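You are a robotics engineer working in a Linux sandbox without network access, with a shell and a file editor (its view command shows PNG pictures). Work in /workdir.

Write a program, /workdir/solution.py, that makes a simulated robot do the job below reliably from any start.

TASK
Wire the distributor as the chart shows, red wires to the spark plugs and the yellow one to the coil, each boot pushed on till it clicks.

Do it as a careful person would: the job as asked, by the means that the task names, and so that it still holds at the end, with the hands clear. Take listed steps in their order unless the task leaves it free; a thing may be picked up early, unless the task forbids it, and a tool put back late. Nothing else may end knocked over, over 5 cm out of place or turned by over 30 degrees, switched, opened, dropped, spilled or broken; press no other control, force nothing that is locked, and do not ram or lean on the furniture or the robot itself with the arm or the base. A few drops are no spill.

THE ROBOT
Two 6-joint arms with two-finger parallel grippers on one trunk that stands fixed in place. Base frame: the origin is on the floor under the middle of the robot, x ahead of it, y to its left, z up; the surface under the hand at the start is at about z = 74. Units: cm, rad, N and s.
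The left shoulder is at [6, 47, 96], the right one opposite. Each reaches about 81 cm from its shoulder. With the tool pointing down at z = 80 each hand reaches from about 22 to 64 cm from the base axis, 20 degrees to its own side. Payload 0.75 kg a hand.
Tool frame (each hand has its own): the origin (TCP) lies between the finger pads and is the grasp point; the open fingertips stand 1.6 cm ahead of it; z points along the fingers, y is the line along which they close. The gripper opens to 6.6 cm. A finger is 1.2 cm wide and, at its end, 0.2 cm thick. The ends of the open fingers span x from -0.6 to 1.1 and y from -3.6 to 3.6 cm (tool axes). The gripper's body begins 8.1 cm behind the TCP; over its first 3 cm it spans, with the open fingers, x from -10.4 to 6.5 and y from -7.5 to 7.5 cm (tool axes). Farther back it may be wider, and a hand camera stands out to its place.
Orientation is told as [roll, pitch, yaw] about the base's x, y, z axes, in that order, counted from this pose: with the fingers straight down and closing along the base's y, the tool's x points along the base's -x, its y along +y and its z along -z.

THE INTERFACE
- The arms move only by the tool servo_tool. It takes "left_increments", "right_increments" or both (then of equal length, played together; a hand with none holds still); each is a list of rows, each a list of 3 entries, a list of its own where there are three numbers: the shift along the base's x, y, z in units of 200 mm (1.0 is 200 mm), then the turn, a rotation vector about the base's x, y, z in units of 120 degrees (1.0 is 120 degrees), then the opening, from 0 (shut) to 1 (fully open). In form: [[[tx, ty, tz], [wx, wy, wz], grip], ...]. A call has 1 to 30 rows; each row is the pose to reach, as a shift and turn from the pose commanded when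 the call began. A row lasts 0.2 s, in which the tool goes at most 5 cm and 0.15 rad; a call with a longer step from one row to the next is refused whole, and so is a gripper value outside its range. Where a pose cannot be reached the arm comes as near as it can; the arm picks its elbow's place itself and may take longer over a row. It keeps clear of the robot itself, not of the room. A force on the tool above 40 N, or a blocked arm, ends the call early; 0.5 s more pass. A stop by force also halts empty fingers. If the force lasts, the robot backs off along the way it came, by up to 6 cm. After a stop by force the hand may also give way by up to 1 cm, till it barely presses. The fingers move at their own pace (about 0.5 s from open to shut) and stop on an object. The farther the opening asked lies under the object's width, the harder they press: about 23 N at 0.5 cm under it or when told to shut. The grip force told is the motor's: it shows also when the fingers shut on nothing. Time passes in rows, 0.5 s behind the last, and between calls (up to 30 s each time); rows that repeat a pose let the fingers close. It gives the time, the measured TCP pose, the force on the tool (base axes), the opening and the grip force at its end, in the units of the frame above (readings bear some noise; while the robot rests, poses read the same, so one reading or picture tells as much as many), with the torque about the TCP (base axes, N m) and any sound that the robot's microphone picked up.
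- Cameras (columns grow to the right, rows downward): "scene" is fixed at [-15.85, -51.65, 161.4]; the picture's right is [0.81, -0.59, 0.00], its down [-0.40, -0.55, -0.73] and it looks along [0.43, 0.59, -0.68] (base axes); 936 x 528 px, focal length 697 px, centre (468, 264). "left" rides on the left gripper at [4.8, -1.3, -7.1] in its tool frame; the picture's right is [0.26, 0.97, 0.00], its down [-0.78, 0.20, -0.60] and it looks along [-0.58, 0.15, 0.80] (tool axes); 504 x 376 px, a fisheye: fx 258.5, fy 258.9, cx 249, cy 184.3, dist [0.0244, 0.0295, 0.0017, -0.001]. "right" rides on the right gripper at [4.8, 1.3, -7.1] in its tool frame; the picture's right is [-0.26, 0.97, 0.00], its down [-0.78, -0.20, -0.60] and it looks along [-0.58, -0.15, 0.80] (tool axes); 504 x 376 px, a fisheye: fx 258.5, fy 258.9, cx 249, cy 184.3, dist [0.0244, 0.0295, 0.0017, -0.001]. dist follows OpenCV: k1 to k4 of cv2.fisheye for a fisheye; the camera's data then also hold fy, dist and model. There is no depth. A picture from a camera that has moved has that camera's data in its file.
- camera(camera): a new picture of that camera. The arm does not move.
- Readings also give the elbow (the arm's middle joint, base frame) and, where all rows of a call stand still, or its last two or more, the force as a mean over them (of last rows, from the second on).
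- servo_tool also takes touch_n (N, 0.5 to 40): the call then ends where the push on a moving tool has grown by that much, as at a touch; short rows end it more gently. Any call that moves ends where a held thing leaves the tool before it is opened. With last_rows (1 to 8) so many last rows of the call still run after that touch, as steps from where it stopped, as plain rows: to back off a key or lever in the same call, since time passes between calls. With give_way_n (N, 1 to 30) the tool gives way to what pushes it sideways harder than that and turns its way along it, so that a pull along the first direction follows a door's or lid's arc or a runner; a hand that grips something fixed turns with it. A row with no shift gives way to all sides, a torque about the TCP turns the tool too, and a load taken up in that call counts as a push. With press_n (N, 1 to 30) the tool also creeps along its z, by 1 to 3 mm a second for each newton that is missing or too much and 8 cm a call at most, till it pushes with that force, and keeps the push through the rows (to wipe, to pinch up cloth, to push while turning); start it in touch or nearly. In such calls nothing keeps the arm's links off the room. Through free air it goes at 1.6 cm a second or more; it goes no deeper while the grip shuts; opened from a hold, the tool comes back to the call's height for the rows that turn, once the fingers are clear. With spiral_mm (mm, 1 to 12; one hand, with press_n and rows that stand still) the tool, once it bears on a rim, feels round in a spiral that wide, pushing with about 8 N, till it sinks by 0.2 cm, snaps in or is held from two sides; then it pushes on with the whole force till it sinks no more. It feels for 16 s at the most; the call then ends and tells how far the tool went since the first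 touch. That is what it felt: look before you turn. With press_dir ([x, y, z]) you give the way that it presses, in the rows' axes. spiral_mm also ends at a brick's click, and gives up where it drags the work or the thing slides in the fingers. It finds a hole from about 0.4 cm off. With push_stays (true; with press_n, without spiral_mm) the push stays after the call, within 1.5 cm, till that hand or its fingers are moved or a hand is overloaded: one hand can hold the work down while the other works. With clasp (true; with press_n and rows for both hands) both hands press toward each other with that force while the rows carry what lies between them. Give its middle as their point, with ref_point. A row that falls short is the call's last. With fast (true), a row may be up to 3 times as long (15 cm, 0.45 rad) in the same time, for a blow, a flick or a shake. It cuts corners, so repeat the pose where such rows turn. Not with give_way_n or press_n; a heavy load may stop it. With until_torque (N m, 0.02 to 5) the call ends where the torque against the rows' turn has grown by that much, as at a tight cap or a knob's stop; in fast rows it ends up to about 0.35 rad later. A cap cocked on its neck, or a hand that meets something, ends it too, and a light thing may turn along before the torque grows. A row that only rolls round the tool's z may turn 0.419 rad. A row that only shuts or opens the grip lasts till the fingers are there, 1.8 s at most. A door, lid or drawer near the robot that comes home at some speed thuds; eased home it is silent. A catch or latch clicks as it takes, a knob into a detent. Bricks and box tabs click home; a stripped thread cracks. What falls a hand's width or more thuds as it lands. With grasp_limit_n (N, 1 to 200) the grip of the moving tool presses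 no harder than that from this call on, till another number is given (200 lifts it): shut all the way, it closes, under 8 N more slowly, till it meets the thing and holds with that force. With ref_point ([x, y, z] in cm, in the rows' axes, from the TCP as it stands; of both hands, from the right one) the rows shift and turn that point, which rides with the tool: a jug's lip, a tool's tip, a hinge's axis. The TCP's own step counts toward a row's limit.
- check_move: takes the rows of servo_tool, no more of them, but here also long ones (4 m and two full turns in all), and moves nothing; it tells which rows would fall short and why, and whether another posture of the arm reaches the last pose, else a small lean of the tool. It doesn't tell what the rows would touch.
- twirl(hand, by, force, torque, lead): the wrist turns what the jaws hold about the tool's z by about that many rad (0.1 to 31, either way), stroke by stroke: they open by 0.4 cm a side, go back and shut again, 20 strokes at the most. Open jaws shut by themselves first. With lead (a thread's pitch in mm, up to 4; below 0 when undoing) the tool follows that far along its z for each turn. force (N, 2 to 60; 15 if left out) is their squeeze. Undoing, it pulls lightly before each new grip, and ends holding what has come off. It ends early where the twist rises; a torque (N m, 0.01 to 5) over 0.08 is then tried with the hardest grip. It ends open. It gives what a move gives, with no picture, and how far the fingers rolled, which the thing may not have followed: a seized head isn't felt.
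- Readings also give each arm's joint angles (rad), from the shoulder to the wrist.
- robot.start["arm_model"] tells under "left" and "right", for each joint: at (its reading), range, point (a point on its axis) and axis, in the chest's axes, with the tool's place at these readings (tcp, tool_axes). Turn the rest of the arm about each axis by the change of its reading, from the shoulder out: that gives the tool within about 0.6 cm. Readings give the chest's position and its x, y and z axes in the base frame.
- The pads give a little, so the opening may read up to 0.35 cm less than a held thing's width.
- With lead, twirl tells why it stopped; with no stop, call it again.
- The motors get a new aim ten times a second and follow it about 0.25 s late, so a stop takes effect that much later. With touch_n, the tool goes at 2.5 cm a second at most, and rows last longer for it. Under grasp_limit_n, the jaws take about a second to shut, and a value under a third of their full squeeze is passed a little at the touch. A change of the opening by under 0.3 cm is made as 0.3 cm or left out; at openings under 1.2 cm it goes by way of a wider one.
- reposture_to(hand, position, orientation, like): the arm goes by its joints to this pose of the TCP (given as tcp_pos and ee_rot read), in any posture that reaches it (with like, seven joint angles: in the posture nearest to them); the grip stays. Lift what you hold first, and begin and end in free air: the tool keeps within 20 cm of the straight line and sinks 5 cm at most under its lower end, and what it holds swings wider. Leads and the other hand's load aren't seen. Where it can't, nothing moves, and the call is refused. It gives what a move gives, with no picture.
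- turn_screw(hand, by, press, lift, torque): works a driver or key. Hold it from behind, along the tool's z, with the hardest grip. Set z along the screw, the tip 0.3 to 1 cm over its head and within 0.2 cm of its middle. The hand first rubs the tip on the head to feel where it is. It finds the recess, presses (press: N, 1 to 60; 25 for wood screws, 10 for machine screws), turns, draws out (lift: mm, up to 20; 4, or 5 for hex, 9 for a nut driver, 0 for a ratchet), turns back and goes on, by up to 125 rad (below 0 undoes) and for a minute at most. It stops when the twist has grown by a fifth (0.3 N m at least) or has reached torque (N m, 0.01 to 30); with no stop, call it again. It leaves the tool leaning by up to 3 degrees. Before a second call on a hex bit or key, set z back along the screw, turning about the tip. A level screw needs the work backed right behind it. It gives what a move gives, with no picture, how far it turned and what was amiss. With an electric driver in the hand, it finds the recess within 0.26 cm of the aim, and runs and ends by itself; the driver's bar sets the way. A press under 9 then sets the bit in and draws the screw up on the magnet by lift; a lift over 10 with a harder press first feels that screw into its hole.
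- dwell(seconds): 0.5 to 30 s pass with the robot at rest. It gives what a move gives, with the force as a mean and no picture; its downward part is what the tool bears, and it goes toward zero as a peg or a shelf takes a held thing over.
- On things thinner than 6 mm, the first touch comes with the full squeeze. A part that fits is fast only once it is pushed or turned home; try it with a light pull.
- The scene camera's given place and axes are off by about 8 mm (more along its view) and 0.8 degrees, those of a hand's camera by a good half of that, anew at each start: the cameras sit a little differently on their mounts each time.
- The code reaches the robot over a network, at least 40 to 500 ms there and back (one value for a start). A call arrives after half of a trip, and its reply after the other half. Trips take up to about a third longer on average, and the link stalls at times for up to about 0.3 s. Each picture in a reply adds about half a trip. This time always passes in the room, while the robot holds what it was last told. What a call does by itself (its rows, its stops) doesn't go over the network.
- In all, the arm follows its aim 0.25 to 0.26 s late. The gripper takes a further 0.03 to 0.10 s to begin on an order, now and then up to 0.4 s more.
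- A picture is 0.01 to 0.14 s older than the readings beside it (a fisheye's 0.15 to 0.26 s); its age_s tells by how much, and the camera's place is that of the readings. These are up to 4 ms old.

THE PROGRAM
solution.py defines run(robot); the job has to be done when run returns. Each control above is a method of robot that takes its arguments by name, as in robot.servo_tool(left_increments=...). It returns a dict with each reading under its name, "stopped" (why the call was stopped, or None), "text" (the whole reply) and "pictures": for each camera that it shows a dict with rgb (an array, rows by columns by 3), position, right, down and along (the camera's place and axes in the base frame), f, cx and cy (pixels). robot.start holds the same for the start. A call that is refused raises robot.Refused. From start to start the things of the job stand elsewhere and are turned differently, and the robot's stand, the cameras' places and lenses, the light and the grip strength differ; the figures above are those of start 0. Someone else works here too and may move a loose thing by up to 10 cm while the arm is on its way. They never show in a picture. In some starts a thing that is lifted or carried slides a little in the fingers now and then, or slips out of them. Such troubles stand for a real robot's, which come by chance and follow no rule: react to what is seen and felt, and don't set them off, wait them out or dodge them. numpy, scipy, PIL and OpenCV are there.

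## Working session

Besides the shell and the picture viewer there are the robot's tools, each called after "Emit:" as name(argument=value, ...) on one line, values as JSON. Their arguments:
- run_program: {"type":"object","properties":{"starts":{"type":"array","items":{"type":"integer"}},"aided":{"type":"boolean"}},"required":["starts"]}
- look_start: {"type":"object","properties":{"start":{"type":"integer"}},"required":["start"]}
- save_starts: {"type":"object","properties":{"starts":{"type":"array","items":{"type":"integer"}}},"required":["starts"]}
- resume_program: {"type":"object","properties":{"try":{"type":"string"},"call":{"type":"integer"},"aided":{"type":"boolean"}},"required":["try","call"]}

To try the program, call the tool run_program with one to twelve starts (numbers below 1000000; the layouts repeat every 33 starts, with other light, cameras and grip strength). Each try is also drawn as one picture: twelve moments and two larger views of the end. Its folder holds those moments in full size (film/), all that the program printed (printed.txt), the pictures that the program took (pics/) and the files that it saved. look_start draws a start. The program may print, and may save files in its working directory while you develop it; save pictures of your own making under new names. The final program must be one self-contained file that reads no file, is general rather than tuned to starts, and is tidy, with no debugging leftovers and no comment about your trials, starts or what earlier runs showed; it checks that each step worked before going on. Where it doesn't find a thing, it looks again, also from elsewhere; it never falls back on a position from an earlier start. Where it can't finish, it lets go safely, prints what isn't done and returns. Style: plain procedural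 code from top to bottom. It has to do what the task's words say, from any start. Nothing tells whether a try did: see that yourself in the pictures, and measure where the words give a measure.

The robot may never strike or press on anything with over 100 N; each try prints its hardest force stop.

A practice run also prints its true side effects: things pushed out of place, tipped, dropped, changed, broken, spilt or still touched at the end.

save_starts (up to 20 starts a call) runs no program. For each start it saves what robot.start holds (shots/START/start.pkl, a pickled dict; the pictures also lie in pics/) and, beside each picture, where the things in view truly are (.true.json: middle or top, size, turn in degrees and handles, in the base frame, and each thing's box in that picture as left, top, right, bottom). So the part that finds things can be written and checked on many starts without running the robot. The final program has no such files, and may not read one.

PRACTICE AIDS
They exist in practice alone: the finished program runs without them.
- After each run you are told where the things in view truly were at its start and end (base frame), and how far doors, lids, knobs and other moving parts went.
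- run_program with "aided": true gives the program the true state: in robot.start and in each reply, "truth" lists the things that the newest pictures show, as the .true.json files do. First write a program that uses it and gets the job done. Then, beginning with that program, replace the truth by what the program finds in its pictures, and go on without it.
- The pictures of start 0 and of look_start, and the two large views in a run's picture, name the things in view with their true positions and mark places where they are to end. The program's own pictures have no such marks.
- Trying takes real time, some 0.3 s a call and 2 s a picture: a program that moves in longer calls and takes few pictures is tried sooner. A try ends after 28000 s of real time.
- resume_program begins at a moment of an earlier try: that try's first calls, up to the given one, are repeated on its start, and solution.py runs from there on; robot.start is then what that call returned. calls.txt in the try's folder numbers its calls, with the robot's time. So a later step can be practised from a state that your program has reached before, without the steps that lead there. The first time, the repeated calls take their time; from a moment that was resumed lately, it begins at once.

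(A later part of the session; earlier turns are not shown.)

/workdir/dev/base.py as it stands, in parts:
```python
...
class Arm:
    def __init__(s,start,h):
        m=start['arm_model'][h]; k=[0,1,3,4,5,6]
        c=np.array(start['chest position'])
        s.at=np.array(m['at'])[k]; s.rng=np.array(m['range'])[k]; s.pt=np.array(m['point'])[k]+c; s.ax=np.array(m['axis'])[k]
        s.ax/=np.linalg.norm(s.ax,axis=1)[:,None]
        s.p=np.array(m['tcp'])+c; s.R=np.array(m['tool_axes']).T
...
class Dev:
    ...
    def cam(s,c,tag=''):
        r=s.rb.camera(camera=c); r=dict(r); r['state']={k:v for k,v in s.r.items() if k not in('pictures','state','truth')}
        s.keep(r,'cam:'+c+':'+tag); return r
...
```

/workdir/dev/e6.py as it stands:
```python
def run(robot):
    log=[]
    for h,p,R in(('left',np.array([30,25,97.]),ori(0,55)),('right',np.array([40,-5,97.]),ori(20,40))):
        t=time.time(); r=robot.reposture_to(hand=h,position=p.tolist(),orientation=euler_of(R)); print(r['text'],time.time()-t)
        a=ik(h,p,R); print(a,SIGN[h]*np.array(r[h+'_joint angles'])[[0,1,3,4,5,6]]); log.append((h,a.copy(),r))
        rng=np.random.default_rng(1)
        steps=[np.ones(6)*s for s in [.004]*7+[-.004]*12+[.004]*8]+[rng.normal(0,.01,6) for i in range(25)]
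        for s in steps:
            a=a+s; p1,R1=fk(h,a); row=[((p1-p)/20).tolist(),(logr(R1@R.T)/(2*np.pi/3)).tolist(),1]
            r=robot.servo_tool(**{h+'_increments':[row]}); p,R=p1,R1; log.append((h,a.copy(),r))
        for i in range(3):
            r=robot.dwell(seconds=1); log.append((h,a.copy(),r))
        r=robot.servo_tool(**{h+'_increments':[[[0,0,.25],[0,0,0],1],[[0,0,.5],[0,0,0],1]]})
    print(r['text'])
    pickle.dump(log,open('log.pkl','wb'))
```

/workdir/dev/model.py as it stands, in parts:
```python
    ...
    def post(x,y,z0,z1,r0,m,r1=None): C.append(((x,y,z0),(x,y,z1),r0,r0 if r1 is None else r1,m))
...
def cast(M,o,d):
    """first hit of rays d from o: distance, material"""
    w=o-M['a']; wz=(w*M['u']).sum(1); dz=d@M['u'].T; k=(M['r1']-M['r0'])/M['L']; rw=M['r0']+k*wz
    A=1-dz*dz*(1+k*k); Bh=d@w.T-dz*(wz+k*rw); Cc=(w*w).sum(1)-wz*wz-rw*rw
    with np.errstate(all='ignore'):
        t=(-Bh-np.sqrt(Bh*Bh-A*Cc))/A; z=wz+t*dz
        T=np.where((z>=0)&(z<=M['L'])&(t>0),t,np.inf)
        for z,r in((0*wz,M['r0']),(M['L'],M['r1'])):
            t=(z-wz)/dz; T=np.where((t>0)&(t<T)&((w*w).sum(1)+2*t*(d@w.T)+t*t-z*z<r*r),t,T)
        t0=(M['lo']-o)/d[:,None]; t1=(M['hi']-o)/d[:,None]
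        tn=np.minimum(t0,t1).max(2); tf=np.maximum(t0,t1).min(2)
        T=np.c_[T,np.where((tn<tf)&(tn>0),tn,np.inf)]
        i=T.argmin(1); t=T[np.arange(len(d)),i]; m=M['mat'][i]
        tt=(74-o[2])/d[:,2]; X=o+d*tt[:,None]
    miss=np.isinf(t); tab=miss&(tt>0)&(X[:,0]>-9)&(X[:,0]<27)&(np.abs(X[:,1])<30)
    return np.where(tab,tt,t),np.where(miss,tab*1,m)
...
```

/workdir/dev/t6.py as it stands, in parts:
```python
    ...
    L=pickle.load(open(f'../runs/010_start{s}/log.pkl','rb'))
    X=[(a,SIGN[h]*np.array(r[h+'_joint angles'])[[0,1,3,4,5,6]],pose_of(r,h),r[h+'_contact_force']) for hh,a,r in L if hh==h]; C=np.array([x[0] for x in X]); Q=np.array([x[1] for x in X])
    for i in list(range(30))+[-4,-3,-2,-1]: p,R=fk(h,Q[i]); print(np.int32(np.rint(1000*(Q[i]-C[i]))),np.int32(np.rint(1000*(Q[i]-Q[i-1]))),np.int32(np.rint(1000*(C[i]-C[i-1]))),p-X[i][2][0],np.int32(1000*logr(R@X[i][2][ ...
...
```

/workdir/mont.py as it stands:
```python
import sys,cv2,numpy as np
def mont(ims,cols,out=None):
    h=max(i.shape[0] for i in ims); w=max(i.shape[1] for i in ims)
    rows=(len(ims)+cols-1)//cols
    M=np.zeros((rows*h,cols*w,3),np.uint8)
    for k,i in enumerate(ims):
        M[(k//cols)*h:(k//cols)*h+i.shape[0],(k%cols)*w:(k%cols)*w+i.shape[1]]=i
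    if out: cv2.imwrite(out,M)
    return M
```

View /workdir/v/a.png

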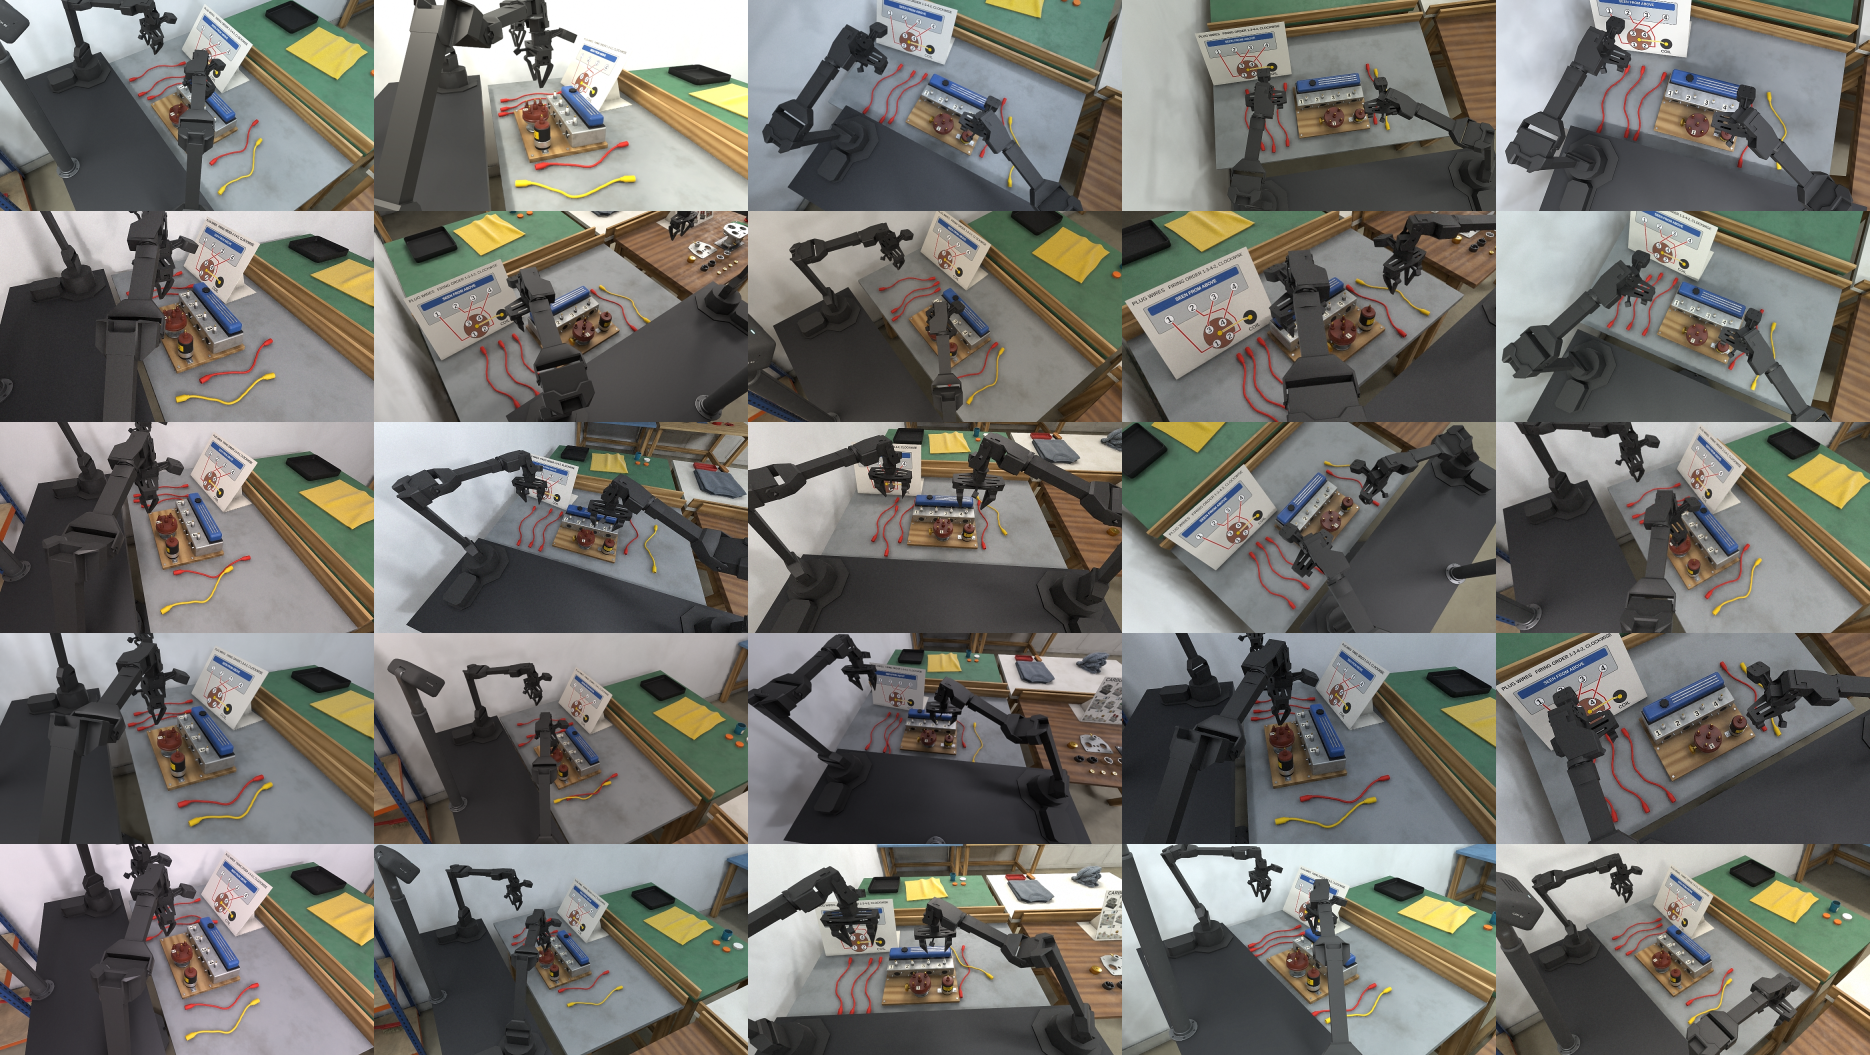

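```bash
mkdir -p /workdir/src; cd /workdir/src; cat > p1.py <<'E'
"""Wires the distributor: four red plug wires and the yellow coil wire.

A wire is picked off the table by one boot, which is pushed onto its tower.
The other boot then hangs in the air; it is taken there and pushed onto its
spark plug or the coil.  The outline of the engine in the hand cameras
calibrates the arms and guides each boot onto its post.

Units are cm and rad.  A pose is a 4 x 4 matrix.  A boot's frame has its origin
in the mouth and z toward the cable.  The engine's frame has its origin on the
table under the distributor, x toward the plugs and y toward plug 1.
"""
import cv2
import numpy as np
from scipy.spatial.transform import Rotation

cv2.setNumThreads(1)

# ------------------------------------------------------------------ geometry

UP = np.array([0.0, 0.0, 1.0])


def length(v):
    return np.linalg.norm(v, axis=-1)


def unit(v):
    return v / (length(v)[..., None] + 1e-12)


def wrap(angle):
    return (angle + np.pi) % (2 * np.pi) - np.pi


def heading_of(v):
    return np.arctan2(v[..., 1], v[..., 0])


def level(angle):
    return np.stack([np.cos(angle), np.sin(angle), 0 * angle], -1)


def about(axis, angle):
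    """Rotation matrices about the x, y or z axis (0, 1, 2)."""
    j, k = (axis + 1) % 3, (axis + 2) % 3
    R = np.zeros(np.shape(angle) + (3, 3))
    R[..., axis, axis] = 1
    R[..., j, j] = R[..., k, k] = np.cos(angle)
    R[..., k, j] = np.sin(angle)
    R[..., j, k] = -np.sin(angle)
    return R


def pose(R, p):
    T = np.zeros(np.broadcast_shapes(np.shape(R)[:-2], np.shape(p)[:-1]) + (4, 4))
    T[..., :3, :3], T[..., :3, 3], T[..., 3, 3] = R, p, 1
    return T


def shift(v):
    return pose(np.eye(3), v)


def invert(T):
    return np.linalg.inv(T)


def place(T, points):
    return points @ np.swapaxes(T[..., :3, :3], -1, -2) + T[..., None, :3, 3]


def nudge(v):
    """The pose for a rotation vector followed by a shift (six numbers)."""
    v = np.array(v, float)
    return pose(Rotation.from_rotvec(v[..., :3]).as_matrix(), v[..., 3:])


def nudge_of(T):
    return np.concatenate([Rotation.from_matrix(T[..., :3, :3]).as_rotvec(), T[..., :3, 3]], -1)


def boot_pose(mouth, axis):
    side = unit(np.cross(axis, [0.36, 0.48, 0.8]))
    return pose(np.stack([side, np.cross(axis, side), axis], -1), mouth)


def middle_of(boot):
    return boot[..., :3, 3] + BOOT_LENGTH / 2 * boot[..., :3, 2]


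def tool_axes(heading, pitch):
    """Fingers swung from straight down toward the heading, the camera below them."""
    return about(2, np.asarray(heading)) @ about(1, np.pi - np.asarray(pitch))


# ---------------------------------------------------------------------- arms

HANDS = ("left", "right")
SIDE = {"left": 1, "right": -1}
JOINTS = [0, 1, 3, 4, 5, 6]
SENSE = {"left": np.array([-1, 1, 1, -1, 1, -1]), "right": np.ones(6)}
UPPER_ARM, FOREARM, HAND, ARM_BEND = 30.585, 30.0, 19.98, 0.1961
JOINT_LOW = np.array([-2.0, -1.6, 0.42, -2.9, 0.2, -2.95])
JOINT_HIGH = np.array([2.0, 1.16, 2.95, 2.9, 2.12, 2.95])


def forward(arm, joints):
    a = np.moveaxis(joints, -1, 0)
    upper = about(2, a[0]) @ about(1, a[1] + ARM_BEND)
    fore = about(2, a[0]) @ about(1, a[1] + a[2])
    R = fore @ about(2, a[3]) @ about(1, a[4]) @ about(2, a[5])
    return pose(R, arm["shoulder"] + UPPER_ARM * upper[..., 2] + FOREARM * fore[..., 2] + HAND * R[..., 2])


def inverse(arm, T):
    """Joint angles with the elbow up and the wrist bent forward."""
    wrist = T[..., :3, 3] - HAND * T[..., :3, 2] - arm["shoulder"]
    out, far, azimuth = length(wrist[..., :2]), length(wrist), heading_of(wrist)
    cosine = (UPPER_ARM ** 2 + far ** 2 - FOREARM ** 2) / (2 * UPPER_ARM * far)
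    upper = np.arctan2(out, wrist[..., 2]) - np.arccos(np.clip(cosine, -1, 1))
    fore = np.arctan2(out - UPPER_ARM * np.sin(upper), wrist[..., 2] - UPPER_ARM * np.cos(upper))
    W = about(1, -fore) @ about(2, -azimuth) @ T[..., :3, :3]
    return np.stack([azimuth, upper - ARM_BEND, fore - upper + ARM_BEND, heading_of(W[..., 2]),
                     np.arccos(np.clip(W[..., 2, 2], -1, 1)), np.arctan2(W[..., 2, 1], -W[..., 2, 0])], -1)


def joint_room(joints):
    return np.minimum(joints - JOINT_LOW, JOINT_HIGH - joints).min(-1)


# -------------------------------------------------------------------- shapes

TABLE = 74.0
BOOT_LENGTH = 4.2
BOOT_PROFILE = [(0.0, 0.8), (0.12, 0.9), (2.8, 0.88), (3.5, 0.56), (BOOT_LENGTH, 0.47)]
POSTS = {
    "tower 1": (-2.6, 2.6, 10.8), "tower 2": (-2.6, -2.6, 10.8),
    "tower 3": (2.6, 2.6, 10.8), "tower 4": (2.6, -2.6, 10.8),
    "centre tower": (0.0, 0.0, 12.0), "coil": (-0.5, -12.5, 11.75),
    "plug 1": (11.18, 12.0, 9.4), "plug 2": (11.18, 4.0, 9.4),
    "plug 3": (11.18, -4.0, 9.4), "plug 4": (11.18, -12.0, 9.4),
}
# log brightness, log red/green and log blue/green of each material; then their spreads
LOOKS = {
    "none": (0, 0, 0, 9, 9, 9),
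    "table": (0, 0, 0, 0.5, 0.1, 0.1),
    "wood": (-0.1, 0.27, -0.4, 0.5, 0.1, 0.17),
    "metal": (0, 0.02, -0.03, 0.6, 0.1, 0.12),
    "black": (-1.4, 0, 0, 0.45, 0.18, 0.18),
    "blue": (-0.3, -0.5, 0.5, 0.5, 0.22, 0.2),
    "white": (0.45, 0.02, -0.06, 0.35, 0.1, 0.12),
    "maroon": (-0.5, 0.65, -0.1, 0.5, 0.25, 0.13),
    "brass": (0, 0.22, -0.8, 0.6, 0.17, 0.4),
    "steel": (-0.1, 0, 0, 0.6, 0.13, 0.15),
    "rubber": (-0.3, 0.7, -0.7, 0.8, 0.7, 0.7),
}
MATERIALS = list(LOOKS)
LOOK = np.array(list(LOOKS.values()), np.float32)


def shape_of(cones, boxes=()):
    """Cones are (start, end, radius, radius, material), boxes (low, high, material)."""
    start, end, r0, r1 = (np.array([c[k] for c in cones], float) for k in range(4))
    low, high = (np.array([b[k] for b in boxes], float).reshape(-1, 3) for k in range(2))
    return {"start": start, "axis": unit(end - start), "long": length(end - start), "r0": r0, "r1": r1,
            "low": low, "high": high,
            "material": np.array([MATERIALS.index(part[-1]) for part in [*cones, *boxes]])}


def column(x, y, profile, material):
    return [((x, y, z0), (x, y, z1), r0, r1, material) for (z0, r0), (z1, r1) in zip(profile, profile[1:])]


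def peg(x, y, z0, z1, radius, material):
    return column(x, y, [(z0, radius), (z1, radius)], material)


def engine_shape():
    boxes = [((-6.15, -17.87, 0), (21.34, 17.87, 1.95), "wood"),
             ((8.37, -16.6, 1.95), (20.83, 16.6, 7.83), "metal"),
             ((14.64, -16.25, 7.83), (20.55, 16.25, 8.42), "black"),
             ((15.95, -14.72, 8.42), (19.37, 14.72, 11.9), "blue"),
             ((14.95, -14.72, 8.72), (20.37, 14.72, 10.9), "blue"),
             ((15.95, -15.72, 8.72), (19.37, 15.72, 10.9), "blue"),
             ((-4.28, -0.1, 10.04), (-2.65, 1.53, 10.06), "white")]
    boxes += [((x - 0.17, -13.93, 11.9), (x + 0.17, 4.92, 12.0), "white") for x in (16.59, 17.69, 18.79)]
    cones = [((0, 5.85, 5.1), (0, 7.0, 5.1), 1.71, 1.71, "brass")]
    for x, y in ((15.95, -14.72), (19.37, 14.72)):
        cones += [((x, -14.72, 10.9), (x, 14.72, 10.9), 1, 1, "blue"),
                  ((15.95, y, 10.9), (19.37, y, 10.9), 1, 1, "blue")]
        cones += peg(x, y, 8.72, 10.9, 1, "blue") + peg(x, -y, 8.72, 10.9, 1, "blue")
    cones += peg(17.7, 8.03, 11.9, 12.63, 1.57, "black")
    cones += column(0, 0, [(1.95, 2), (5, 2), (5.01, 3.3), (7, 4.8)], "steel")
    cones += column(0, 0, [(7, 4.95), (7.8, 4.98), (10.04, 4.62)], "maroon")
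    cones += peg(-0.5, -12.5, 1.95, 9.93, 2.66, "black") + peg(-0.5, -12.5, 2.93, 4.8, 2.76, "steel")
    cones += peg(-0.5, -12.5, 9.93, 10.35, 2.46, "maroon")
    for name, (x, y, z) in POSTS.items():
        plug = name.startswith("plug")
        cones += peg(x, y, 7.83, z, 0.81, "steel") if plug else peg(x, y, 10.04, z, 0.87, "maroon")
        cones += column(x, y, [(z, 0.52), (z + 1.05, 0.52), (z + 1.48, 0.27)], "white" if plug else "maroon")
        cones += peg(x, y, z + 1.48, z + 2, 0.27, "brass")
        if plug:
            boxes.append(((9.23, y + 1.55, 7.83), (11.36, y + 3.69, 7.85), "white"))
            cones.append(((8.34, y, 4.62), (8.37, y, 4.62), 1.46, 1.46, "black"))
    return shape_of(cones, boxes)


ENGINE = engine_shape()
BOOT = shape_of(column(0, 0, BOOT_PROFILE, "rubber"))
E
cat > p2.py <<'E'


def cast(shape, eye, rays):
    """Distance and material of what each ray meets first."""
    w = eye - shape["start"]
    wz, dz, dw = (w * shape["axis"]).sum(1), rays @ shape["axis"].T, rays @ w.T
    slope = (shape["r1"] - shape["r0"]) / shape["long"]
    radius, w2 = shape["r0"] + slope * wz, (w * w).sum(1)
    a, b, c = 1 - dz * dz * (1 + slope * slope), dw - dz * (wz + slope * radius), w2 - wz * wz - radius * radius
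    with np.errstate(all="ignore"):
        t = (-b - np.sqrt(b * b - a * c)) / a
        z = wz + t * dz
        hits = np.where((z >= 0) & (z <= shape["long"]) & (t > 0), t, np.inf)
        for z, r in ((0, shape["r0"]), (shape["long"], shape["r1"])):
            t = (z - wz) / dz
            hits = np.where((t > 0) & (t < hits) & (w2 + 2 * t * dw + t * t - z * z < r * r), t, hits)
        t0, t1 = (shape["low"] - eye) / rays[:, None], (shape["high"] - eye) / rays[:, None]
        enter, leave = np.minimum(t0, t1).max(2), np.maximum(t0, t1).min(2)
        hits = np.c_[hits, np.where((enter < leave) & (enter > 0), enter, np.inf)]
        far, material = hits.min(1), shape["material"][hits.argmin(1)]
        t = -eye[2] / rays[:, 2]
        ground = eye + rays * t[:, None]
    table = (shape is ENGINE) & (t > 0) & (np.abs(ground[:, 0] - 9) < 18) & (np.abs(ground[:, 1]) < 30)
    return np.where(np.isinf(far) & table, t, far), np.where(np.isinf(far), table, material)


def outline(shape, eye, spacing):
    """Points and tangents on all edges and contours, an angle of `spacing` apart."""
    points, tangents = [], []

    def spread(size, where):
        n = int(np.clip(round(size / length(where - eye) / spacing), 1, 60))
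        return (np.arange(n)[:, None] + 0.5) / n

    def line(p, q):
        t = spread(length(q - p), (p + q) / 2)
        points.append(p + t * (q - p))
        tangents.append(unit(q - p) + 0 * t)

    for start, axis, long, r0, r1 in zip(*(shape[k] for k in ("start", "axis", "long", "r0", "r1"))):
        along = (eye - start) @ axis
        out = eye - start - along * axis
        e1 = unit(out)
        e2 = np.cross(axis, e1)
        c = np.clip((r0 + (r1 - r0) / long * along) / length(out), -1, 1)
        for sign in (-1, 1):
            normal = c * e1 + sign * np.sqrt(1 - c * c) * e2
            line(start + r0 * normal, start + long * axis + r1 * normal)
        for z, r in ((0, r0), (long, r1)):
            t = 2 * np.pi * spread(2 * np.pi * r, start)
            points.append(start + z * axis + r * (np.cos(t) * e1 + np.sin(t) * e2))
            tangents.append(np.cos(t) * e2 - np.sin(t) * e1)
    for low, high in zip(shape["low"], shape["high"]):
        for k, along in enumerate(np.eye(3)):
            for corner in ((0, 0, 0), (0, 0, 1), (0, 1, 0), (0, 1, 1)):
                p = np.where(np.roll(corner, k), high, low)
                line(p, p + along * (high - low))
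    return np.vstack(points), np.vstack(tangents)


# ------------------------------------------------------------------ pictures

def project(view, X):
    """Pixels of points in the camera's frame."""
    r = length(X[..., :2]) + 1e-9
    if view.get("model") == "fisheye":
        angle = np.arctan2(r, X[..., 2])
        scale = angle * np.polyval([*view["dist"][::-1], 1], np.minimum(angle, 1.5) ** 2) / r
    else:
        scale = 1 / np.maximum(X[..., 2], 1e-3)
    return X[..., :2] * scale[..., None] * [view["f"], view.get("fy", view["f"])] + [view["cx"], view["cy"]]


def sight(view, pixels):
    """Unit rays through pixels, in the camera's frame."""
    xy = (pixels - np.array([view["cx"], view["cy"]])) / [view["f"], view.get("fy", view["f"])]
    r = length(xy)
    angle = np.arctan(r)
    if view.get("model") == "fisheye":
        angles = np.linspace(0, 1.4, 600)
        angle = np.interp(r, angles * np.polyval([*view["dist"][::-1], 1], angles ** 2), angles)
    return np.concatenate([unit(xy) * np.sin(angle)[..., None], np.cos(angle)[..., None]], -1)


def inside(view, pixels, margin=0):
    return ((pixels >= margin) & (pixels <= np.array(view["rgb"].shape[1::-1]) - 1 - margin)).all(-1)


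def sample(image, pixels):
    flat = pixels.reshape(-1, pixels.shape[-2], 2).astype(np.float32)
    values = cv2.remap(image, flat, None, cv2.INTER_LINEAR, borderMode=cv2.BORDER_REPLICATE)
    return values.reshape(pixels.shape[:-1] + image.shape[2:])


def develop(picture):
    """Adds a white-balanced copy and the images that tell the materials apart."""
    view = dict(picture)
    smooth = cv2.GaussianBlur(view["rgb"].astype(np.float32), (0, 0), 0.6)
    some = smooth[::3, ::3].reshape(-1, 3)
    grey = some[(some.max(1) < 1.3 * some.min(1)) & (some.min(1) > 60) & (some.max(1) < 245)]
    if len(grey) < 50:
        grey = np.full((1, 3), 140, np.float32)
    red, green, blue = cv2.split(smooth / np.median(grey / grey.mean(1, keepdims=True), 0) + 8)
    look = np.log(cv2.merge([(red + green + blue) / 3 / float(np.median(grey) + 8), red / green, blue / green]))
    view.update(smooth=smooth, look=look)
    view["red"] = np.log(red / np.maximum(green, blue)) + np.minimum(look[..., 2] + 0.25, 0)
    view["yellow"] = -look[..., 2] - 2 * np.maximum(np.abs(look[..., 1] - 0.15) - 0.15, 0)
    view["reported"] = pose(Rotation.from_matrix(np.transpose([view[k] for k in ("right", "down", "along")]))
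                            .as_matrix(), view["position"])
    return view


def visible_edges(shape, view, T):
    """The points where materials meet, for a shape at pose T in the camera's frame."""
    eye = invert(T)[:3, 3]
    points, tangents = outline(shape, eye, (4 if shape is ENGINE else 1.5) / view["f"])
    X = place(T, points)
    pixels = project(view, X)
    along = project(view, place(T, points + 0.01 * tangents)) - pixels
    normals = unit(along[:, ::-1] * [1, -1])
    keep = np.flatnonzero((unit(X)[:, 2] > 0.3) & inside(view, pixels, 4)
                          & (length(along) * length(X) > 0.002 * view["f"]))

    def beside(step):
        return cast(shape, eye, sight(view, pixels[keep] + step * normals[keep]) @ T[:3, :3])

    (far_a, a), (far_b, b) = beside(-0.15), beside(0.15)
    seen = (a != b) & (np.minimum(far_a, far_b) > length(X[keep]) - 0.3)
    keep, a, b = keep[seen], a[seen], b[seen]
    wide = (beside(-1.6)[1] == a) & (beside(1.6)[1] == b)
    keep, a, b = keep[wide], a[wide], b[wide]
    flip = np.where(a < b, -1, 1)[:, None]
    return points[keep], normals[keep] * flip, np.maximum(a, b), np.minimum(a, b)


def match_edges(view, edges, T, reach, colour):
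    """The real edge along each normal, within `reach` pixels, and how sure it is."""
    points, normals, a, b = edges
    pixels = project(view, place(T, points))
    steps = np.arange(-reach - 2.5, reach + 2.6, 0.5)
    lines = pixels[:, None] + steps[:, None] * normals[:, None]
    if colour:
        hue = sample(view[colour], lines)
        inner, outer = hue[:, 2:-8], hue[:, 8:-2]
        fit = np.clip((inner - 0.4) / 0.3, 0, 1) * np.clip((inner - outer - 0.08) / 0.3, 0, 1)
    else:
        look = sample(view["look"], lines)
        inner, outer = look[:, 2:-8], look[:, 8:-2]

        def like(values, material):
            return np.exp(-0.12 * (((values - LOOK[material, None, :3]) / LOOK[material, None, 3:]) ** 2).sum(-1))

        right, swapped = like(inner, a) * like(outer, b), like(inner, b) * like(outer, a)
        fit = right * right / (right + swapped + 1e-9) * np.clip(length((outer - inner) * [2, 3, 3]), 0, 1)
    values = sample(view["smooth"], lines)
    slope = length(values[:, 6:-4] - values[:, 4:-6])
    fit *= np.clip(slope / 10, 0, 1)
    fit[:, 1:-1] *= (slope[:, 1:-1] >= slope[:, :-2]) & (slope[:, 1:-1] > slope[:, 2:])
    steps = steps[5:-5]
    i, j = np.arange(len(points)), 1 + (fit * np.exp(-0.5 * (steps / reach) ** 2))[:, 1:-1].argmax(1)
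    before, peak, after = slope[i, j - 1], slope[i, j], slope[i, j + 1]
    offset = steps[j] + 0.5 * np.clip(0.5 * (before - after) / np.minimum(before - 2 * peak + after, -1e-6), -0.5, 0.5)
    return pixels + offset[:, None] * normals, np.where(fit[i, j] > 0.12, fit[i, j], 0)


def edge_slopes(view, points, normals, T):
    """Pixels of the points, and how each moves along its normal when the shape is nudged."""
    pixels = project(view, place(T, points))
    moved = project(view, place(T, points[None] + 1e-3 * np.eye(3)[:, None]))
    gradient = ((moved - pixels) * normals).sum(-1).T / 1e-3
    return pixels, np.c_[np.cross(points, gradient), gradient]


def align(shape, views, poses, prior, reaches, colour=None, start=np.zeros(6)):
    """Fits a shape to the edges in some views, given its pose in each camera's frame.

    Returns the nudge to it, that nudge's covariance, and for each view how many
    of its edge points were met and how many were looked for.
    """
    weight, change = np.linalg.inv(prior), np.array(start, float)
    edges, traced = None, None
    for reach in reaches:
        if traced is None or length((change - traced) * [10, 10, 10, 1, 1, 1]) > 0.25:
            edges, traced = [visible_edges(shape, v, T @ nudge(change)) for v, T in zip(views, poses)], change
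        seen = [k for k, e in enumerate(edges) if len(e[0]) > 5]
        found = {k: match_edges(views[k], edges[k], poses[k] @ nudge(change), reach, colour) for k in seen}
        met = np.zeros(len(views), int)
        for scale in reach * np.array([0.6, 0.6, 0.3, 0.3, 0.3]):
            H, pull = weight.copy(), -weight @ change
            for k, (goals, sure) in found.items():
                points, normals = edges[k][:2]
                pixels, J = edge_slopes(views[k], place(nudge(change), points), normals, poses[k])
                miss = ((goals - pixels) * normals).sum(1)
                w = sure / (1 + (miss / scale) ** 2) ** 2 / (3 * max(scale, 0.5) ** 2)
                H, pull = H + (J.T * w) @ J, pull + (J.T * w) @ miss
                met[k] = np.sum((sure > 0) & (np.abs(miss) < 1))
            change = nudge_of(nudge(np.linalg.solve(H, pull)) @ nudge(change))
    return change, np.linalg.inv(H), met, np.array([len(e[0]) for e in edges])


# --------------------------------------------------------------- calibration

# The unknowns: the engine's x, y, z and turn; for each arm its fixed and its wandering
# joint errors and the seat of its camera; the seat of the scene camera.
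AT = {"engine": slice(0, 4), "scene": slice(40, 46),
      "left": slice(4, 10), "left drift": slice(10, 16), "left camera": slice(16, 22),
      "right": slice(22, 28), "right drift": slice(28, 34), "right camera": slice(34, 40)}
DRIFT = np.array([0.0015, 0.003, 0.003, 0.004, 0.004, 0.004])
ARM_DOUBT = np.r_[0.02, 0.02, 0.02, 0.035, 0.035, 0.035, DRIFT, 0.009, 0.009, 0.009, 0.35, 0.35, 0.55]
DOUBT = np.r_[2, 2, 0.1, 0.04, ARM_DOUBT, ARM_DOUBT, 0.016, 0.016, 0.016, 0.7, 0.7, 1.2]
SHOWY = [MATERIALS.index(name) for name in ("metal", "wood", "black", "blue", "maroon")]


def engine_pose(values):
    return pose(about(2, values[..., 3]), values[..., :3])


def joint_error(values, hand):
    return values[..., AT[hand]] + values[..., AT[hand + " drift"]]


def camera_mount(job, hand, values):
    return job[hand]["mount"] @ nudge(values[..., AT[hand + " camera"]])


def camera_pose(job, view, values):
    name = view["camera"]
    if name == "scene":
        return view["reported"] @ nudge(values[..., AT[name]])
    return forward(job[name], view["joints"] + joint_error(values, name)) @ camera_mount(job, name, values)


def colour_agreement(view, usual, poses, blur):
    """How well the engine's colours suit the picture at poses near the usual one."""
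    eye = invert(usual)[:3, 3]
    rays = unit(np.random.default_rng(0).uniform([-9, -21, 0], [24, 21, 13], (2500, 3)) - eye)
    far, material = cast(ENGINE, eye, rays)
    material[np.isin(material, [MATERIALS.index(name) for name in ("table", "white", "steel")])] = SHOWY[0]
    chosen = np.concatenate([np.flatnonzero(material == m)[:n] for m, n in zip(SHOWY, (60, 60, 20, 90, 60))])
    points = (eye + rays[chosen] * far[chosen, None]).astype(np.float32)
    like = {m: np.exp(-0.5 * (((view["look"] - LOOK[m, :3]) / LOOK[m, 3:]) ** 2).sum(-1)) for m in SHOWY}
    total = sum(like.values()) + 1e-3
    score = 0
    for m in set(material[chosen]):
        pixels = project(view, place(poses, points[material[chosen] == m]))
        values = sample(cv2.GaussianBlur(like[m] / total, (0, 0), blur), pixels)
        score = score + np.where(inside(view, pixels), values, 0.1).sum(-1)
    return score / max(len(chosen), 1) + np.zeros(len(poses))


def grid(*axes):
    return np.stack(np.meshgrid(*axes, indexing="ij"), -1).reshape(-1, len(axes))


def search_engine(job, view):
    """Finds the engine anywhere in front of the robot by its colours."""
    best, world = np.array([38, 6, TABLE, 0]), invert(camera_pose(job, view, job["values"]))
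    for reach, step, blur in (((18, 24, 0.3), (2, 2, 0.15), 4), ((2.4, 2.4, 0.12), (0.6, 0.6, 0.03), 1.5)):
        x, y, turn = (np.arange(-r, r + 1e-6, s) for r, s in zip(reach, step))
        trials = best + grid(x, y, [0], turn)
        best = trials[colour_agreement(view, world @ engine_pose(best), world @ engine_pose(trials), blur).argmax()]
    job["values"][AT["engine"]] = best


def calibrate(job, view):
    """Tracks the engine in a view and corrects the unknowns by it (a Kalman step)."""
    trials = job["values"] + np.vstack([0 * DOUBT, 1e-4 * np.eye(len(DOUBT))])
    poses = invert(camera_pose(job, view, trials)) @ engine_pose(trials)
    T, J = poses[0], nudge_of(invert(poses[0]) @ poses[1:]).T / 1e-4
    jitter = nudge_of(invert(T) @ nudge(1e-4 * np.eye(6)) @ T).T / 1e-4 * [0.001, 0.001, 0.001, 0.03, 0.03, 0.03]
    prior = J @ job["doubt"] @ J.T + jitter @ jitter.T
    points, normals = visible_edges(ENGINE, view, T)[:2]
    if len(points) < 150:
        return False
    slopes = edge_slopes(view, points, normals, T)[1]
    blur = np.percentile(np.sqrt(((slopes @ prior) * slopes).sum(1)), 80)
    start = np.zeros(6)
    if blur > 5:
        spin = np.linspace(-2.6, 2.6, 15) * blur / view["f"]
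        turned = nudge(grid(spin, spin, [0], [0], [0], [0])) @ T
        start = nudge_of(invert(T) @ turned[colour_agreement(view, T, turned, 2).argmax()])
    reaches = [r for r in (10, 8, 5) if r < 3 * blur + 2] + [3, 2]
    change, left, met, sought = align(ENGINE, [view], [T], prior, reaches, start=start)
    weight = np.linalg.inv(prior)
    note("track", view["camera"], "blur %.1f" % blur, met, sought, "chi2 %.1f" % (change @ weight @ change))  # dev
    if met[0] < max(70, (0.4 if blur > 5 else 0.2) * sought[0]) or change @ weight @ change > 100:
        return False
    gain = job["doubt"] @ J.T @ weight
    job["values"] = job["values"] + gain @ change
    job["doubt"] = job["doubt"] - gain @ (prior - left) @ gain.T
    return True


def let_drift(job, hand, travel):
    """The wandering part of the joint errors is forgotten as the joints travel."""
    keep = np.ones(len(DOUBT))
    keep[AT[hand + " drift"]] = np.exp(-travel / 0.6 - 0.02)
    job["values"] = job["values"] * keep
    job["doubt"] = job["doubt"] * np.outer(keep, keep) + np.diag((1 - keep ** 2) * DOUBT ** 2)


def view_of(job, camera, picture):
    view = develop(picture)
    view["camera"] = camera
    if camera in HANDS:
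        arm = job[camera]
        view["joints"] = inverse(arm, view["reported"] @ invert(arm["mount"]))
        let_drift(job, camera, length(view["joints"] - arm["seen at"]))
        arm["seen at"] = view["joints"]
    return view


def new_job(robot):
    start = robot.start
    job = {"robot": robot, "values": 0 * DOUBT, "doubt": np.diag(DOUBT ** 2), "seated": {}, "cables": {}}
    for hand in HANDS:
        arm = {"shoulder": np.add(start["chest position"], start["arm_model"][hand]["point"][1]),
               "joints": SENSE[hand] * np.array(start[hand + "_joint angles"])[JOINTS],
               "lag": np.zeros(6), "grip": 1.0, "width": start[hand + "_width"]}
        arm["seen at"] = arm["joints"]
        arm["mount"] = invert(forward(arm, arm["joints"])) @ develop(start["pictures"][hand])["reported"]
        job[hand] = arm
    return job
E
cat > ../dev/lib.py <<'E'
import sys,os,glob,pickle,json,time,types
import numpy as np
np.set_printoptions(precision=2,suppress=True,linewidth=190)
sys.path.insert(0,'/workdir')
from mont import mont
QUIET=False
def note(*a):
    if not QUIET: print(*a)
for f in sorted(glob.glob('/workdir/src/p[0-9].py')): exec(compile(open(f).read(),f,'exec'))
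def loadlog(run): return pickle.load(open(glob.glob(f'/workdir/runs/{run}*/log.pkl')[0],'rb'))
def startof(s): return pickle.load(open(f'/workdir/shots/{s}/start.pkl','rb'))
def fake(s): return new_job(types.SimpleNamespace(start=startof(s)))
def dots(view,uv,s=2,col=(0,255,0),crop=None,g=.8,im=None):
    if im is None: im=np.uint8(255*(cv2.resize(view['rgb'][:,:,::-1],None,fx=s,fy=s,interpolation=cv2.INTER_CUBIC)/255.)**g)
    for u in uv:
        if np.abs(u).max()<5000: cv2.circle(im,(int(((u[0]+.5)*s-.5)*16),int(((u[1]+.5)*s-.5)*16)),14,col,-1,cv2.LINE_AA,4)
    return im[max(0,crop[1])*s:crop[3]*s,max(0,crop[0])*s:crop[2]*s] if crop else im
def trueboots(truth):
    T=truth['things'] if isinstance(truth,dict) else truth
    return [t for t in T if 'boot' in t['name']]
E
cd ../dev; cat > t7.py <<'E'
from lib import *
job=fake(0); st=job['robot'].start
v=view_of(job,'scene',st['pictures']['scene']); t=time.time(); search_engine(job,v); print(job['values'][:4],time.time()-t); calibrate(job,v); print(job['values'][:4])
out=[]
for run in('004','009','008'):
  for tag,r in loadlog(run):
    if not tag.startswith('cam'): continue
    c=tag.split(':')[1]
    if c=='right' and abs(r['state']['right_joint angles'][3]-.309)<.01: continue
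    t=time.time(); v=view_of(job,c,r['pictures'][c]); ok=calibrate(job,v); print('   ',run,ok,job['values'][:4],'%.2f'%(time.time()-t))
    v['pose']=camera_pose(job,v,job['values']); v['truth']=r['truth']; v['run']=run; v['E']=engine_pose(job['values'])
    out.append({k:x for k,x in v.items() if k not in('smooth','look','red','yellow')})
for k in AT: print(k,job['values'][AT[k]]*(1 if k=='engine' else [57.3]*6 if 'cam' not in k and k!='scene' else [57.3]*3+[1]*3),np.sqrt(np.diag(job['doubt']))[AT[k]])
pickle.dump(out,open('v0.pkl','wb'))
E
python t7.py | paste - - | cut -c1-150
```

```text
[30.6 14.  74.   0. ] 0.1959514617919922	track scene blur 16.8 [906] [1025] chi2 0.4
[31.01 14.49 74.   -0.  ]	track scene blur 1.0 [904] [1025] chi2 0.0
    004 True [31.01 14.49 74.   -0.  ] 0.11	track left blur 18.2 [730] [999] chi2 0.9
    004 True [30.86 14.64 73.99 -0.  ] 0.21	track left blur 3.4 [881] [1261] chi2 1.0
    004 True [30.71 14.7  73.99  0.  ] 0.15	track left blur 2.7 [809] [1189] chi2 0.4
    004 True [30.78 14.77 73.99 -0.  ] 0.14	track left blur 2.4 [835] [1225] chi2 0.1
    004 True [30.8  14.81 73.99 -0.  ] 0.13	track left blur 2.7 [287] [1076] chi2 3.1
    004 True [30.76 14.88 74.   -0.  ] 0.17	track left blur 3.1 [796] [1239] chi2 0.4
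    004 True [30.77 14.85 74.   -0.  ] 0.14	track left blur 3.3 [777] [1324] chi2 1.1
    004 True [30.76 14.87 74.01 -0.  ] 0.16	track left blur 3.2 [788] [1327] chi2 0.7
    004 True [30.77 14.85 74.01 -0.  ] 0.15	track left blur 2.3 [187] [1040] chi2 3.8
    004 False [30.77 14.85 74.01 -0.  ] 0.16	track left blur 3.6 [604] [1061] chi2 1.5
    004 True [30.8  14.84 74.03 -0.  ] 0.15	track left blur 2.1 [311] [777] chi2 0.4
    004 True [30.8  14.82 74.04 -0.  ] 0.10	track scene blur 0.9 [906] [1025] chi2 0.0
    004 True [30.81 14.83 74.04 -0.  ] 0.10	track right blur 17.7 [412] [941] chi2 5.6
    004 True [31.04 15.06 74.05  0.01] 0.18	track right blur 2.5 [889] [1159] chi2 2.8
    004 True [31.12 15.14 74.05  0.01] 0.18	track right blur 4.8 [797] [1070] chi2 1.8
    004 True [31.15 15.18 74.05  0.01] 0.18	track right blur 3.0 [700] [1081] chi2 0.7
    004 True [31.17 15.19 74.05  0.01] 0.15	track right blur 3.3 [465] [706] chi2 1.2
    004 True [31.21 15.24 74.05  0.01] 0.12	track right blur 2.6 [426] [469] chi2 0.2
    004 True [31.21 15.24 74.05  0.01] 0.07	track scene blur 0.9 [903] [1024] chi2 0.0
    004 True [31.21 15.24 74.05  0.01] 0.10	track right blur 0.7 [408] [466] chi2 0.0
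    004 True [31.21 15.24 74.05  0.01] 0.06	track scene blur 0.8 [905] [1024] chi2 0.0
    004 True [31.21 15.24 74.05  0.01] 0.10	track right blur 1.8 [374] [457] chi2 0.2
    004 True [31.22 15.24 74.04  0.01] 0.07	track right blur 0.6 [375] [457] chi2 0.1
    004 True [31.21 15.24 74.04  0.01] 0.06	track scene blur 0.8 [911] [1024] chi2 0.0
    004 True [31.21 15.24 74.04  0.01] 0.10	track left blur 3.8 [547] [872] chi2 0.9
    009 True [31.22 15.24 74.05  0.01] 0.13	track left blur 1.5 [548] [886] chi2 0.3
    009 True [31.23 15.24 74.05  0.01] 0.13	track left blur 1.3 [544] [885] chi2 0.5
    009 True [31.23 15.24 74.05  0.01] 0.11	track left blur 1.1 [545] [887] chi2 0.2
    009 True [31.23 15.24 74.05  0.01] 0.12	track right blur 4.1 [539] [859] chi2 0.6
    009 True [31.24 15.26 74.05  0.01] 0.13	track left blur 1.2 [557] [882] chi2 0.1
    009 True [31.24 15.26 74.05  0.01] 0.12	track left blur 1.3 [541] [878] chi2 1.3
    009 True [31.24 15.26 74.05  0.01] 0.11	track left blur 1.4 [534] [877] chi2 1.3
    009 True [31.24 15.26 74.05  0.01] 0.12	track left blur 1.4 [509] [864] chi2 0.2
    009 True [31.25 15.26 74.05  0.01] 0.11	track left blur 1.4 [497] [860] chi2 0.5
    009 True [31.25 15.26 74.05  0.01] 0.12	track left blur 1.4 [455] [837] chi2 0.3
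    009 True [31.25 15.26 74.05  0.01] 0.11	track left blur 1.4 [436] [786] chi2 2.1
    009 True [31.25 15.26 74.05  0.01] 0.12	track left blur 1.5 [454] [806] chi2 1.6
    009 True [31.25 15.26 74.05  0.01] 0.11	track left blur 1.5 [441] [785] chi2 0.4
    009 True [31.25 15.26 74.05  0.01] 0.12	track left blur 1.5 [446] [780] chi2 0.1
    009 True [31.25 15.26 74.05  0.01] 0.11	track left blur 1.6 [392] [750] chi2 0.4
    009 True [31.25 15.25 74.05  0.01] 0.11	track left blur 1.5 [382] [741] chi2 0.1
    009 True [31.25 15.25 74.05  0.01] 0.11	track left blur 1.5 [400] [744] chi2 0.2
    009 True [31.25 15.25 74.05  0.01] 0.11	track left blur 1.6 [384] [757] chi2 0.2
    009 True [31.25 15.25 74.05  0.01] 0.11	track right blur 1.2 [505] [866] chi2 0.2
    009 True [31.25 15.25 74.05  0.01] 0.12	track left blur 1.5 [385] [750] chi2 0.3
    009 True [31.25 15.25 74.05  0.01] 0.11	track left blur 1.7 [354] [775] chi2 0.1
    009 True [31.25 15.25 74.05  0.01] 0.12	track left blur 2.2 [468] [772] chi2 0.2
    009 True [31.25 15.25 74.05  0.01] 0.11	track right blur 1.0 [508] [869] chi2 0.1
    009 True [31.25 15.25 74.05  0.01] 0.12	track scene blur 0.8 [589] [1024] chi2 0.0
    009 True [31.25 15.25 74.05  0.01] 0.10	track left blur 0.9 [477] [776] chi2 0.3
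    009 True [31.26 15.25 74.05  0.01] 0.10	track right blur 1.1 [531] [869] chi2 0.1
    009 True [31.26 15.25 74.05  0.01] 0.11	track left blur 2.6 [554] [864] chi2 0.2
    008 True [31.26 15.25 74.05  0.01] 0.13	track left blur 1.5 [550] [882] chi2 0.4
    008 True [31.26 15.25 74.05  0.01] 0.12	track left blur 1.3 [557] [879] chi2 0.3
    008 True [31.26 15.25 74.05  0.01] 0.12	track left blur 1.2 [564] [902] chi2 0.2
    008 True [31.26 15.25 74.05  0.01] 0.12	track right blur 1.1 [533] [841] chi2 0.1
    008 True [31.26 15.25 74.05  0.01] 0.11	track left blur 1.3 [551] [876] chi2 0.6
    008 True [31.26 15.25 74.05  0.01] 0.11	track left blur 1.3 [521] [865] chi2 0.4
    008 True [31.26 15.25 74.05  0.01] 0.12	track left blur 1.4 [531] [869] chi2 0.2
    008 True [31.26 15.25 74.05  0.01] 0.12	track left blur 1.4 [519] [866] chi2 0.2
    008 True [31.26 15.25 74.05  0.01] 0.12	track left blur 1.4 [516] [850] chi2 0.3
    008 True [31.26 15.25 74.05  0.01] 0.11	track left blur 1.4 [509] [854] chi2 0.2
    008 True [31.26 15.25 74.05  0.01] 0.12	track left blur 1.5 [491] [837] chi2 2.8
    008 True [31.26 15.25 74.05  0.01] 0.12	track left blur 1.4 [437] [800] chi2 1.1
    008 True [31.26 15.25 74.05  0.01] 0.11	track left blur 1.5 [428] [798] chi2 0.5
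    008 True [31.26 15.25 74.05  0.01] 0.12	track left blur 1.4 [430] [794] chi2 0.2
    008 True [31.26 15.25 74.05  0.01] 0.11	track left blur 1.4 [426] [781] chi2 0.2
    008 True [31.26 15.25 74.05  0.01] 0.12	track left blur 1.5 [449] [800] chi2 0.2
    008 True [31.26 15.25 74.05  0.01] 0.12	track left blur 1.4 [441] [806] chi2 0.2
    008 True [31.26 15.25 74.05  0.01] 0.12	track left blur 1.6 [448] [826] chi2 0.5
    008 True [31.26 15.25 74.06  0.01] 0.12	track right blur 1.1 [507] [863] chi2 0.9
    008 True [31.27 15.25 74.06  0.01] 0.11	track left blur 1.8 [289] [740] chi2 0.2
    008 True [31.27 15.25 74.06  0.01] 0.11	track left blur 2.2 [452] [794] chi2 0.2
    008 True [31.27 15.25 74.06  0.01] 0.12	track right blur 1.0 [515] [865] chi2 0.1
    008 True [31.27 15.25 74.06  0.01] 0.10	track scene blur 0.8 [568] [1025] chi2 0.0
    008 True [31.27 15.25 74.06  0.01] 0.10	engine [31.27 15.25 74.06  0.01] [0.08 0.1  0.08 0.  ]
scene [ 0.3  -0.62 -0.55  0.84 -0.61  0.06] [0.   0.   0.   0.25 0.14 0.1 ]	left [ 1.1  -0.1   0.15 -1.32  1.6  -0.12] [0.   0.   0.   0.   0.   0.01]
left drift [-0.03 -0.06 -0.03  0.05 -0.09 -0.05] [0. 0. 0. 0. 0. 0.]	left camera [ 0.01  0.15  0.08  0.06 -0.02  0.03] [0.   0.01 0.01 0.08 0.05 0.05]
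right [ 0.2  -0.16  0.17  1.5  -2.17  0.29] [0.   0.   0.01 0.   0.   0.01]	right drift [ 0.05 -0.07  0.01 -0.02 -0.01 -0.01] [0. 0. 0. 0. 0. 0.]
right camera [-0.51  0.22  0.24 -0.2   0.27  0.83] [0.   0.01 0.01 0.12 0.12 0.09]	
```

```bash
cd /workdir/dev; cat > t8.py <<'E'
from lib import *
V=pickle.load(open('v0.pkl','rb')); ims=[]
for i in(5,9):
    v=develop(V[i]); T=invert(v['pose'])@v['E']; print(v['joints'])
    M=nudge_of(invert(T)@nudge(1e-4*np.eye(6))@T).T/1e-4*[.03,.03,.03,1,1,1]
    for reaches in([10,8,5,3,2],[10,10,8,8,5,3,2]):
        ch,left,met,s=align(ENGINE,[v],[T],M@M.T,reaches); d=nudge_of(T@nudge(ch)@invert(T)); print(np.degrees(d[:3]),d[3:],met,s)
    e=visible_edges(ENGINE,v,T); ims.append(dots(v,project(v,place(T,e[0]))))
mont(ims,2,'../v/a.png')
E
python t8.py
```

```text
[-0.89  0.96  0.27 -0.03  2.05 -0.24]
[ 0.22  1.23 -0.31] [-0.72  0.24  0.42] [319] [1072]
[-0.97 -0.55 -0.04] [ 0.01  0.62 -0.5 ] [895] [1124]
[-0.64  0.95  0.31 -0.03  2.12 -0.12]
[-1.58 -0.17 -0.12] [ 0.06 -0.98  0.21] [245] [979]
[-0.35 -1.28  1.6 ] [ 0.52 -0.56  1.27] [170] [1014]
```

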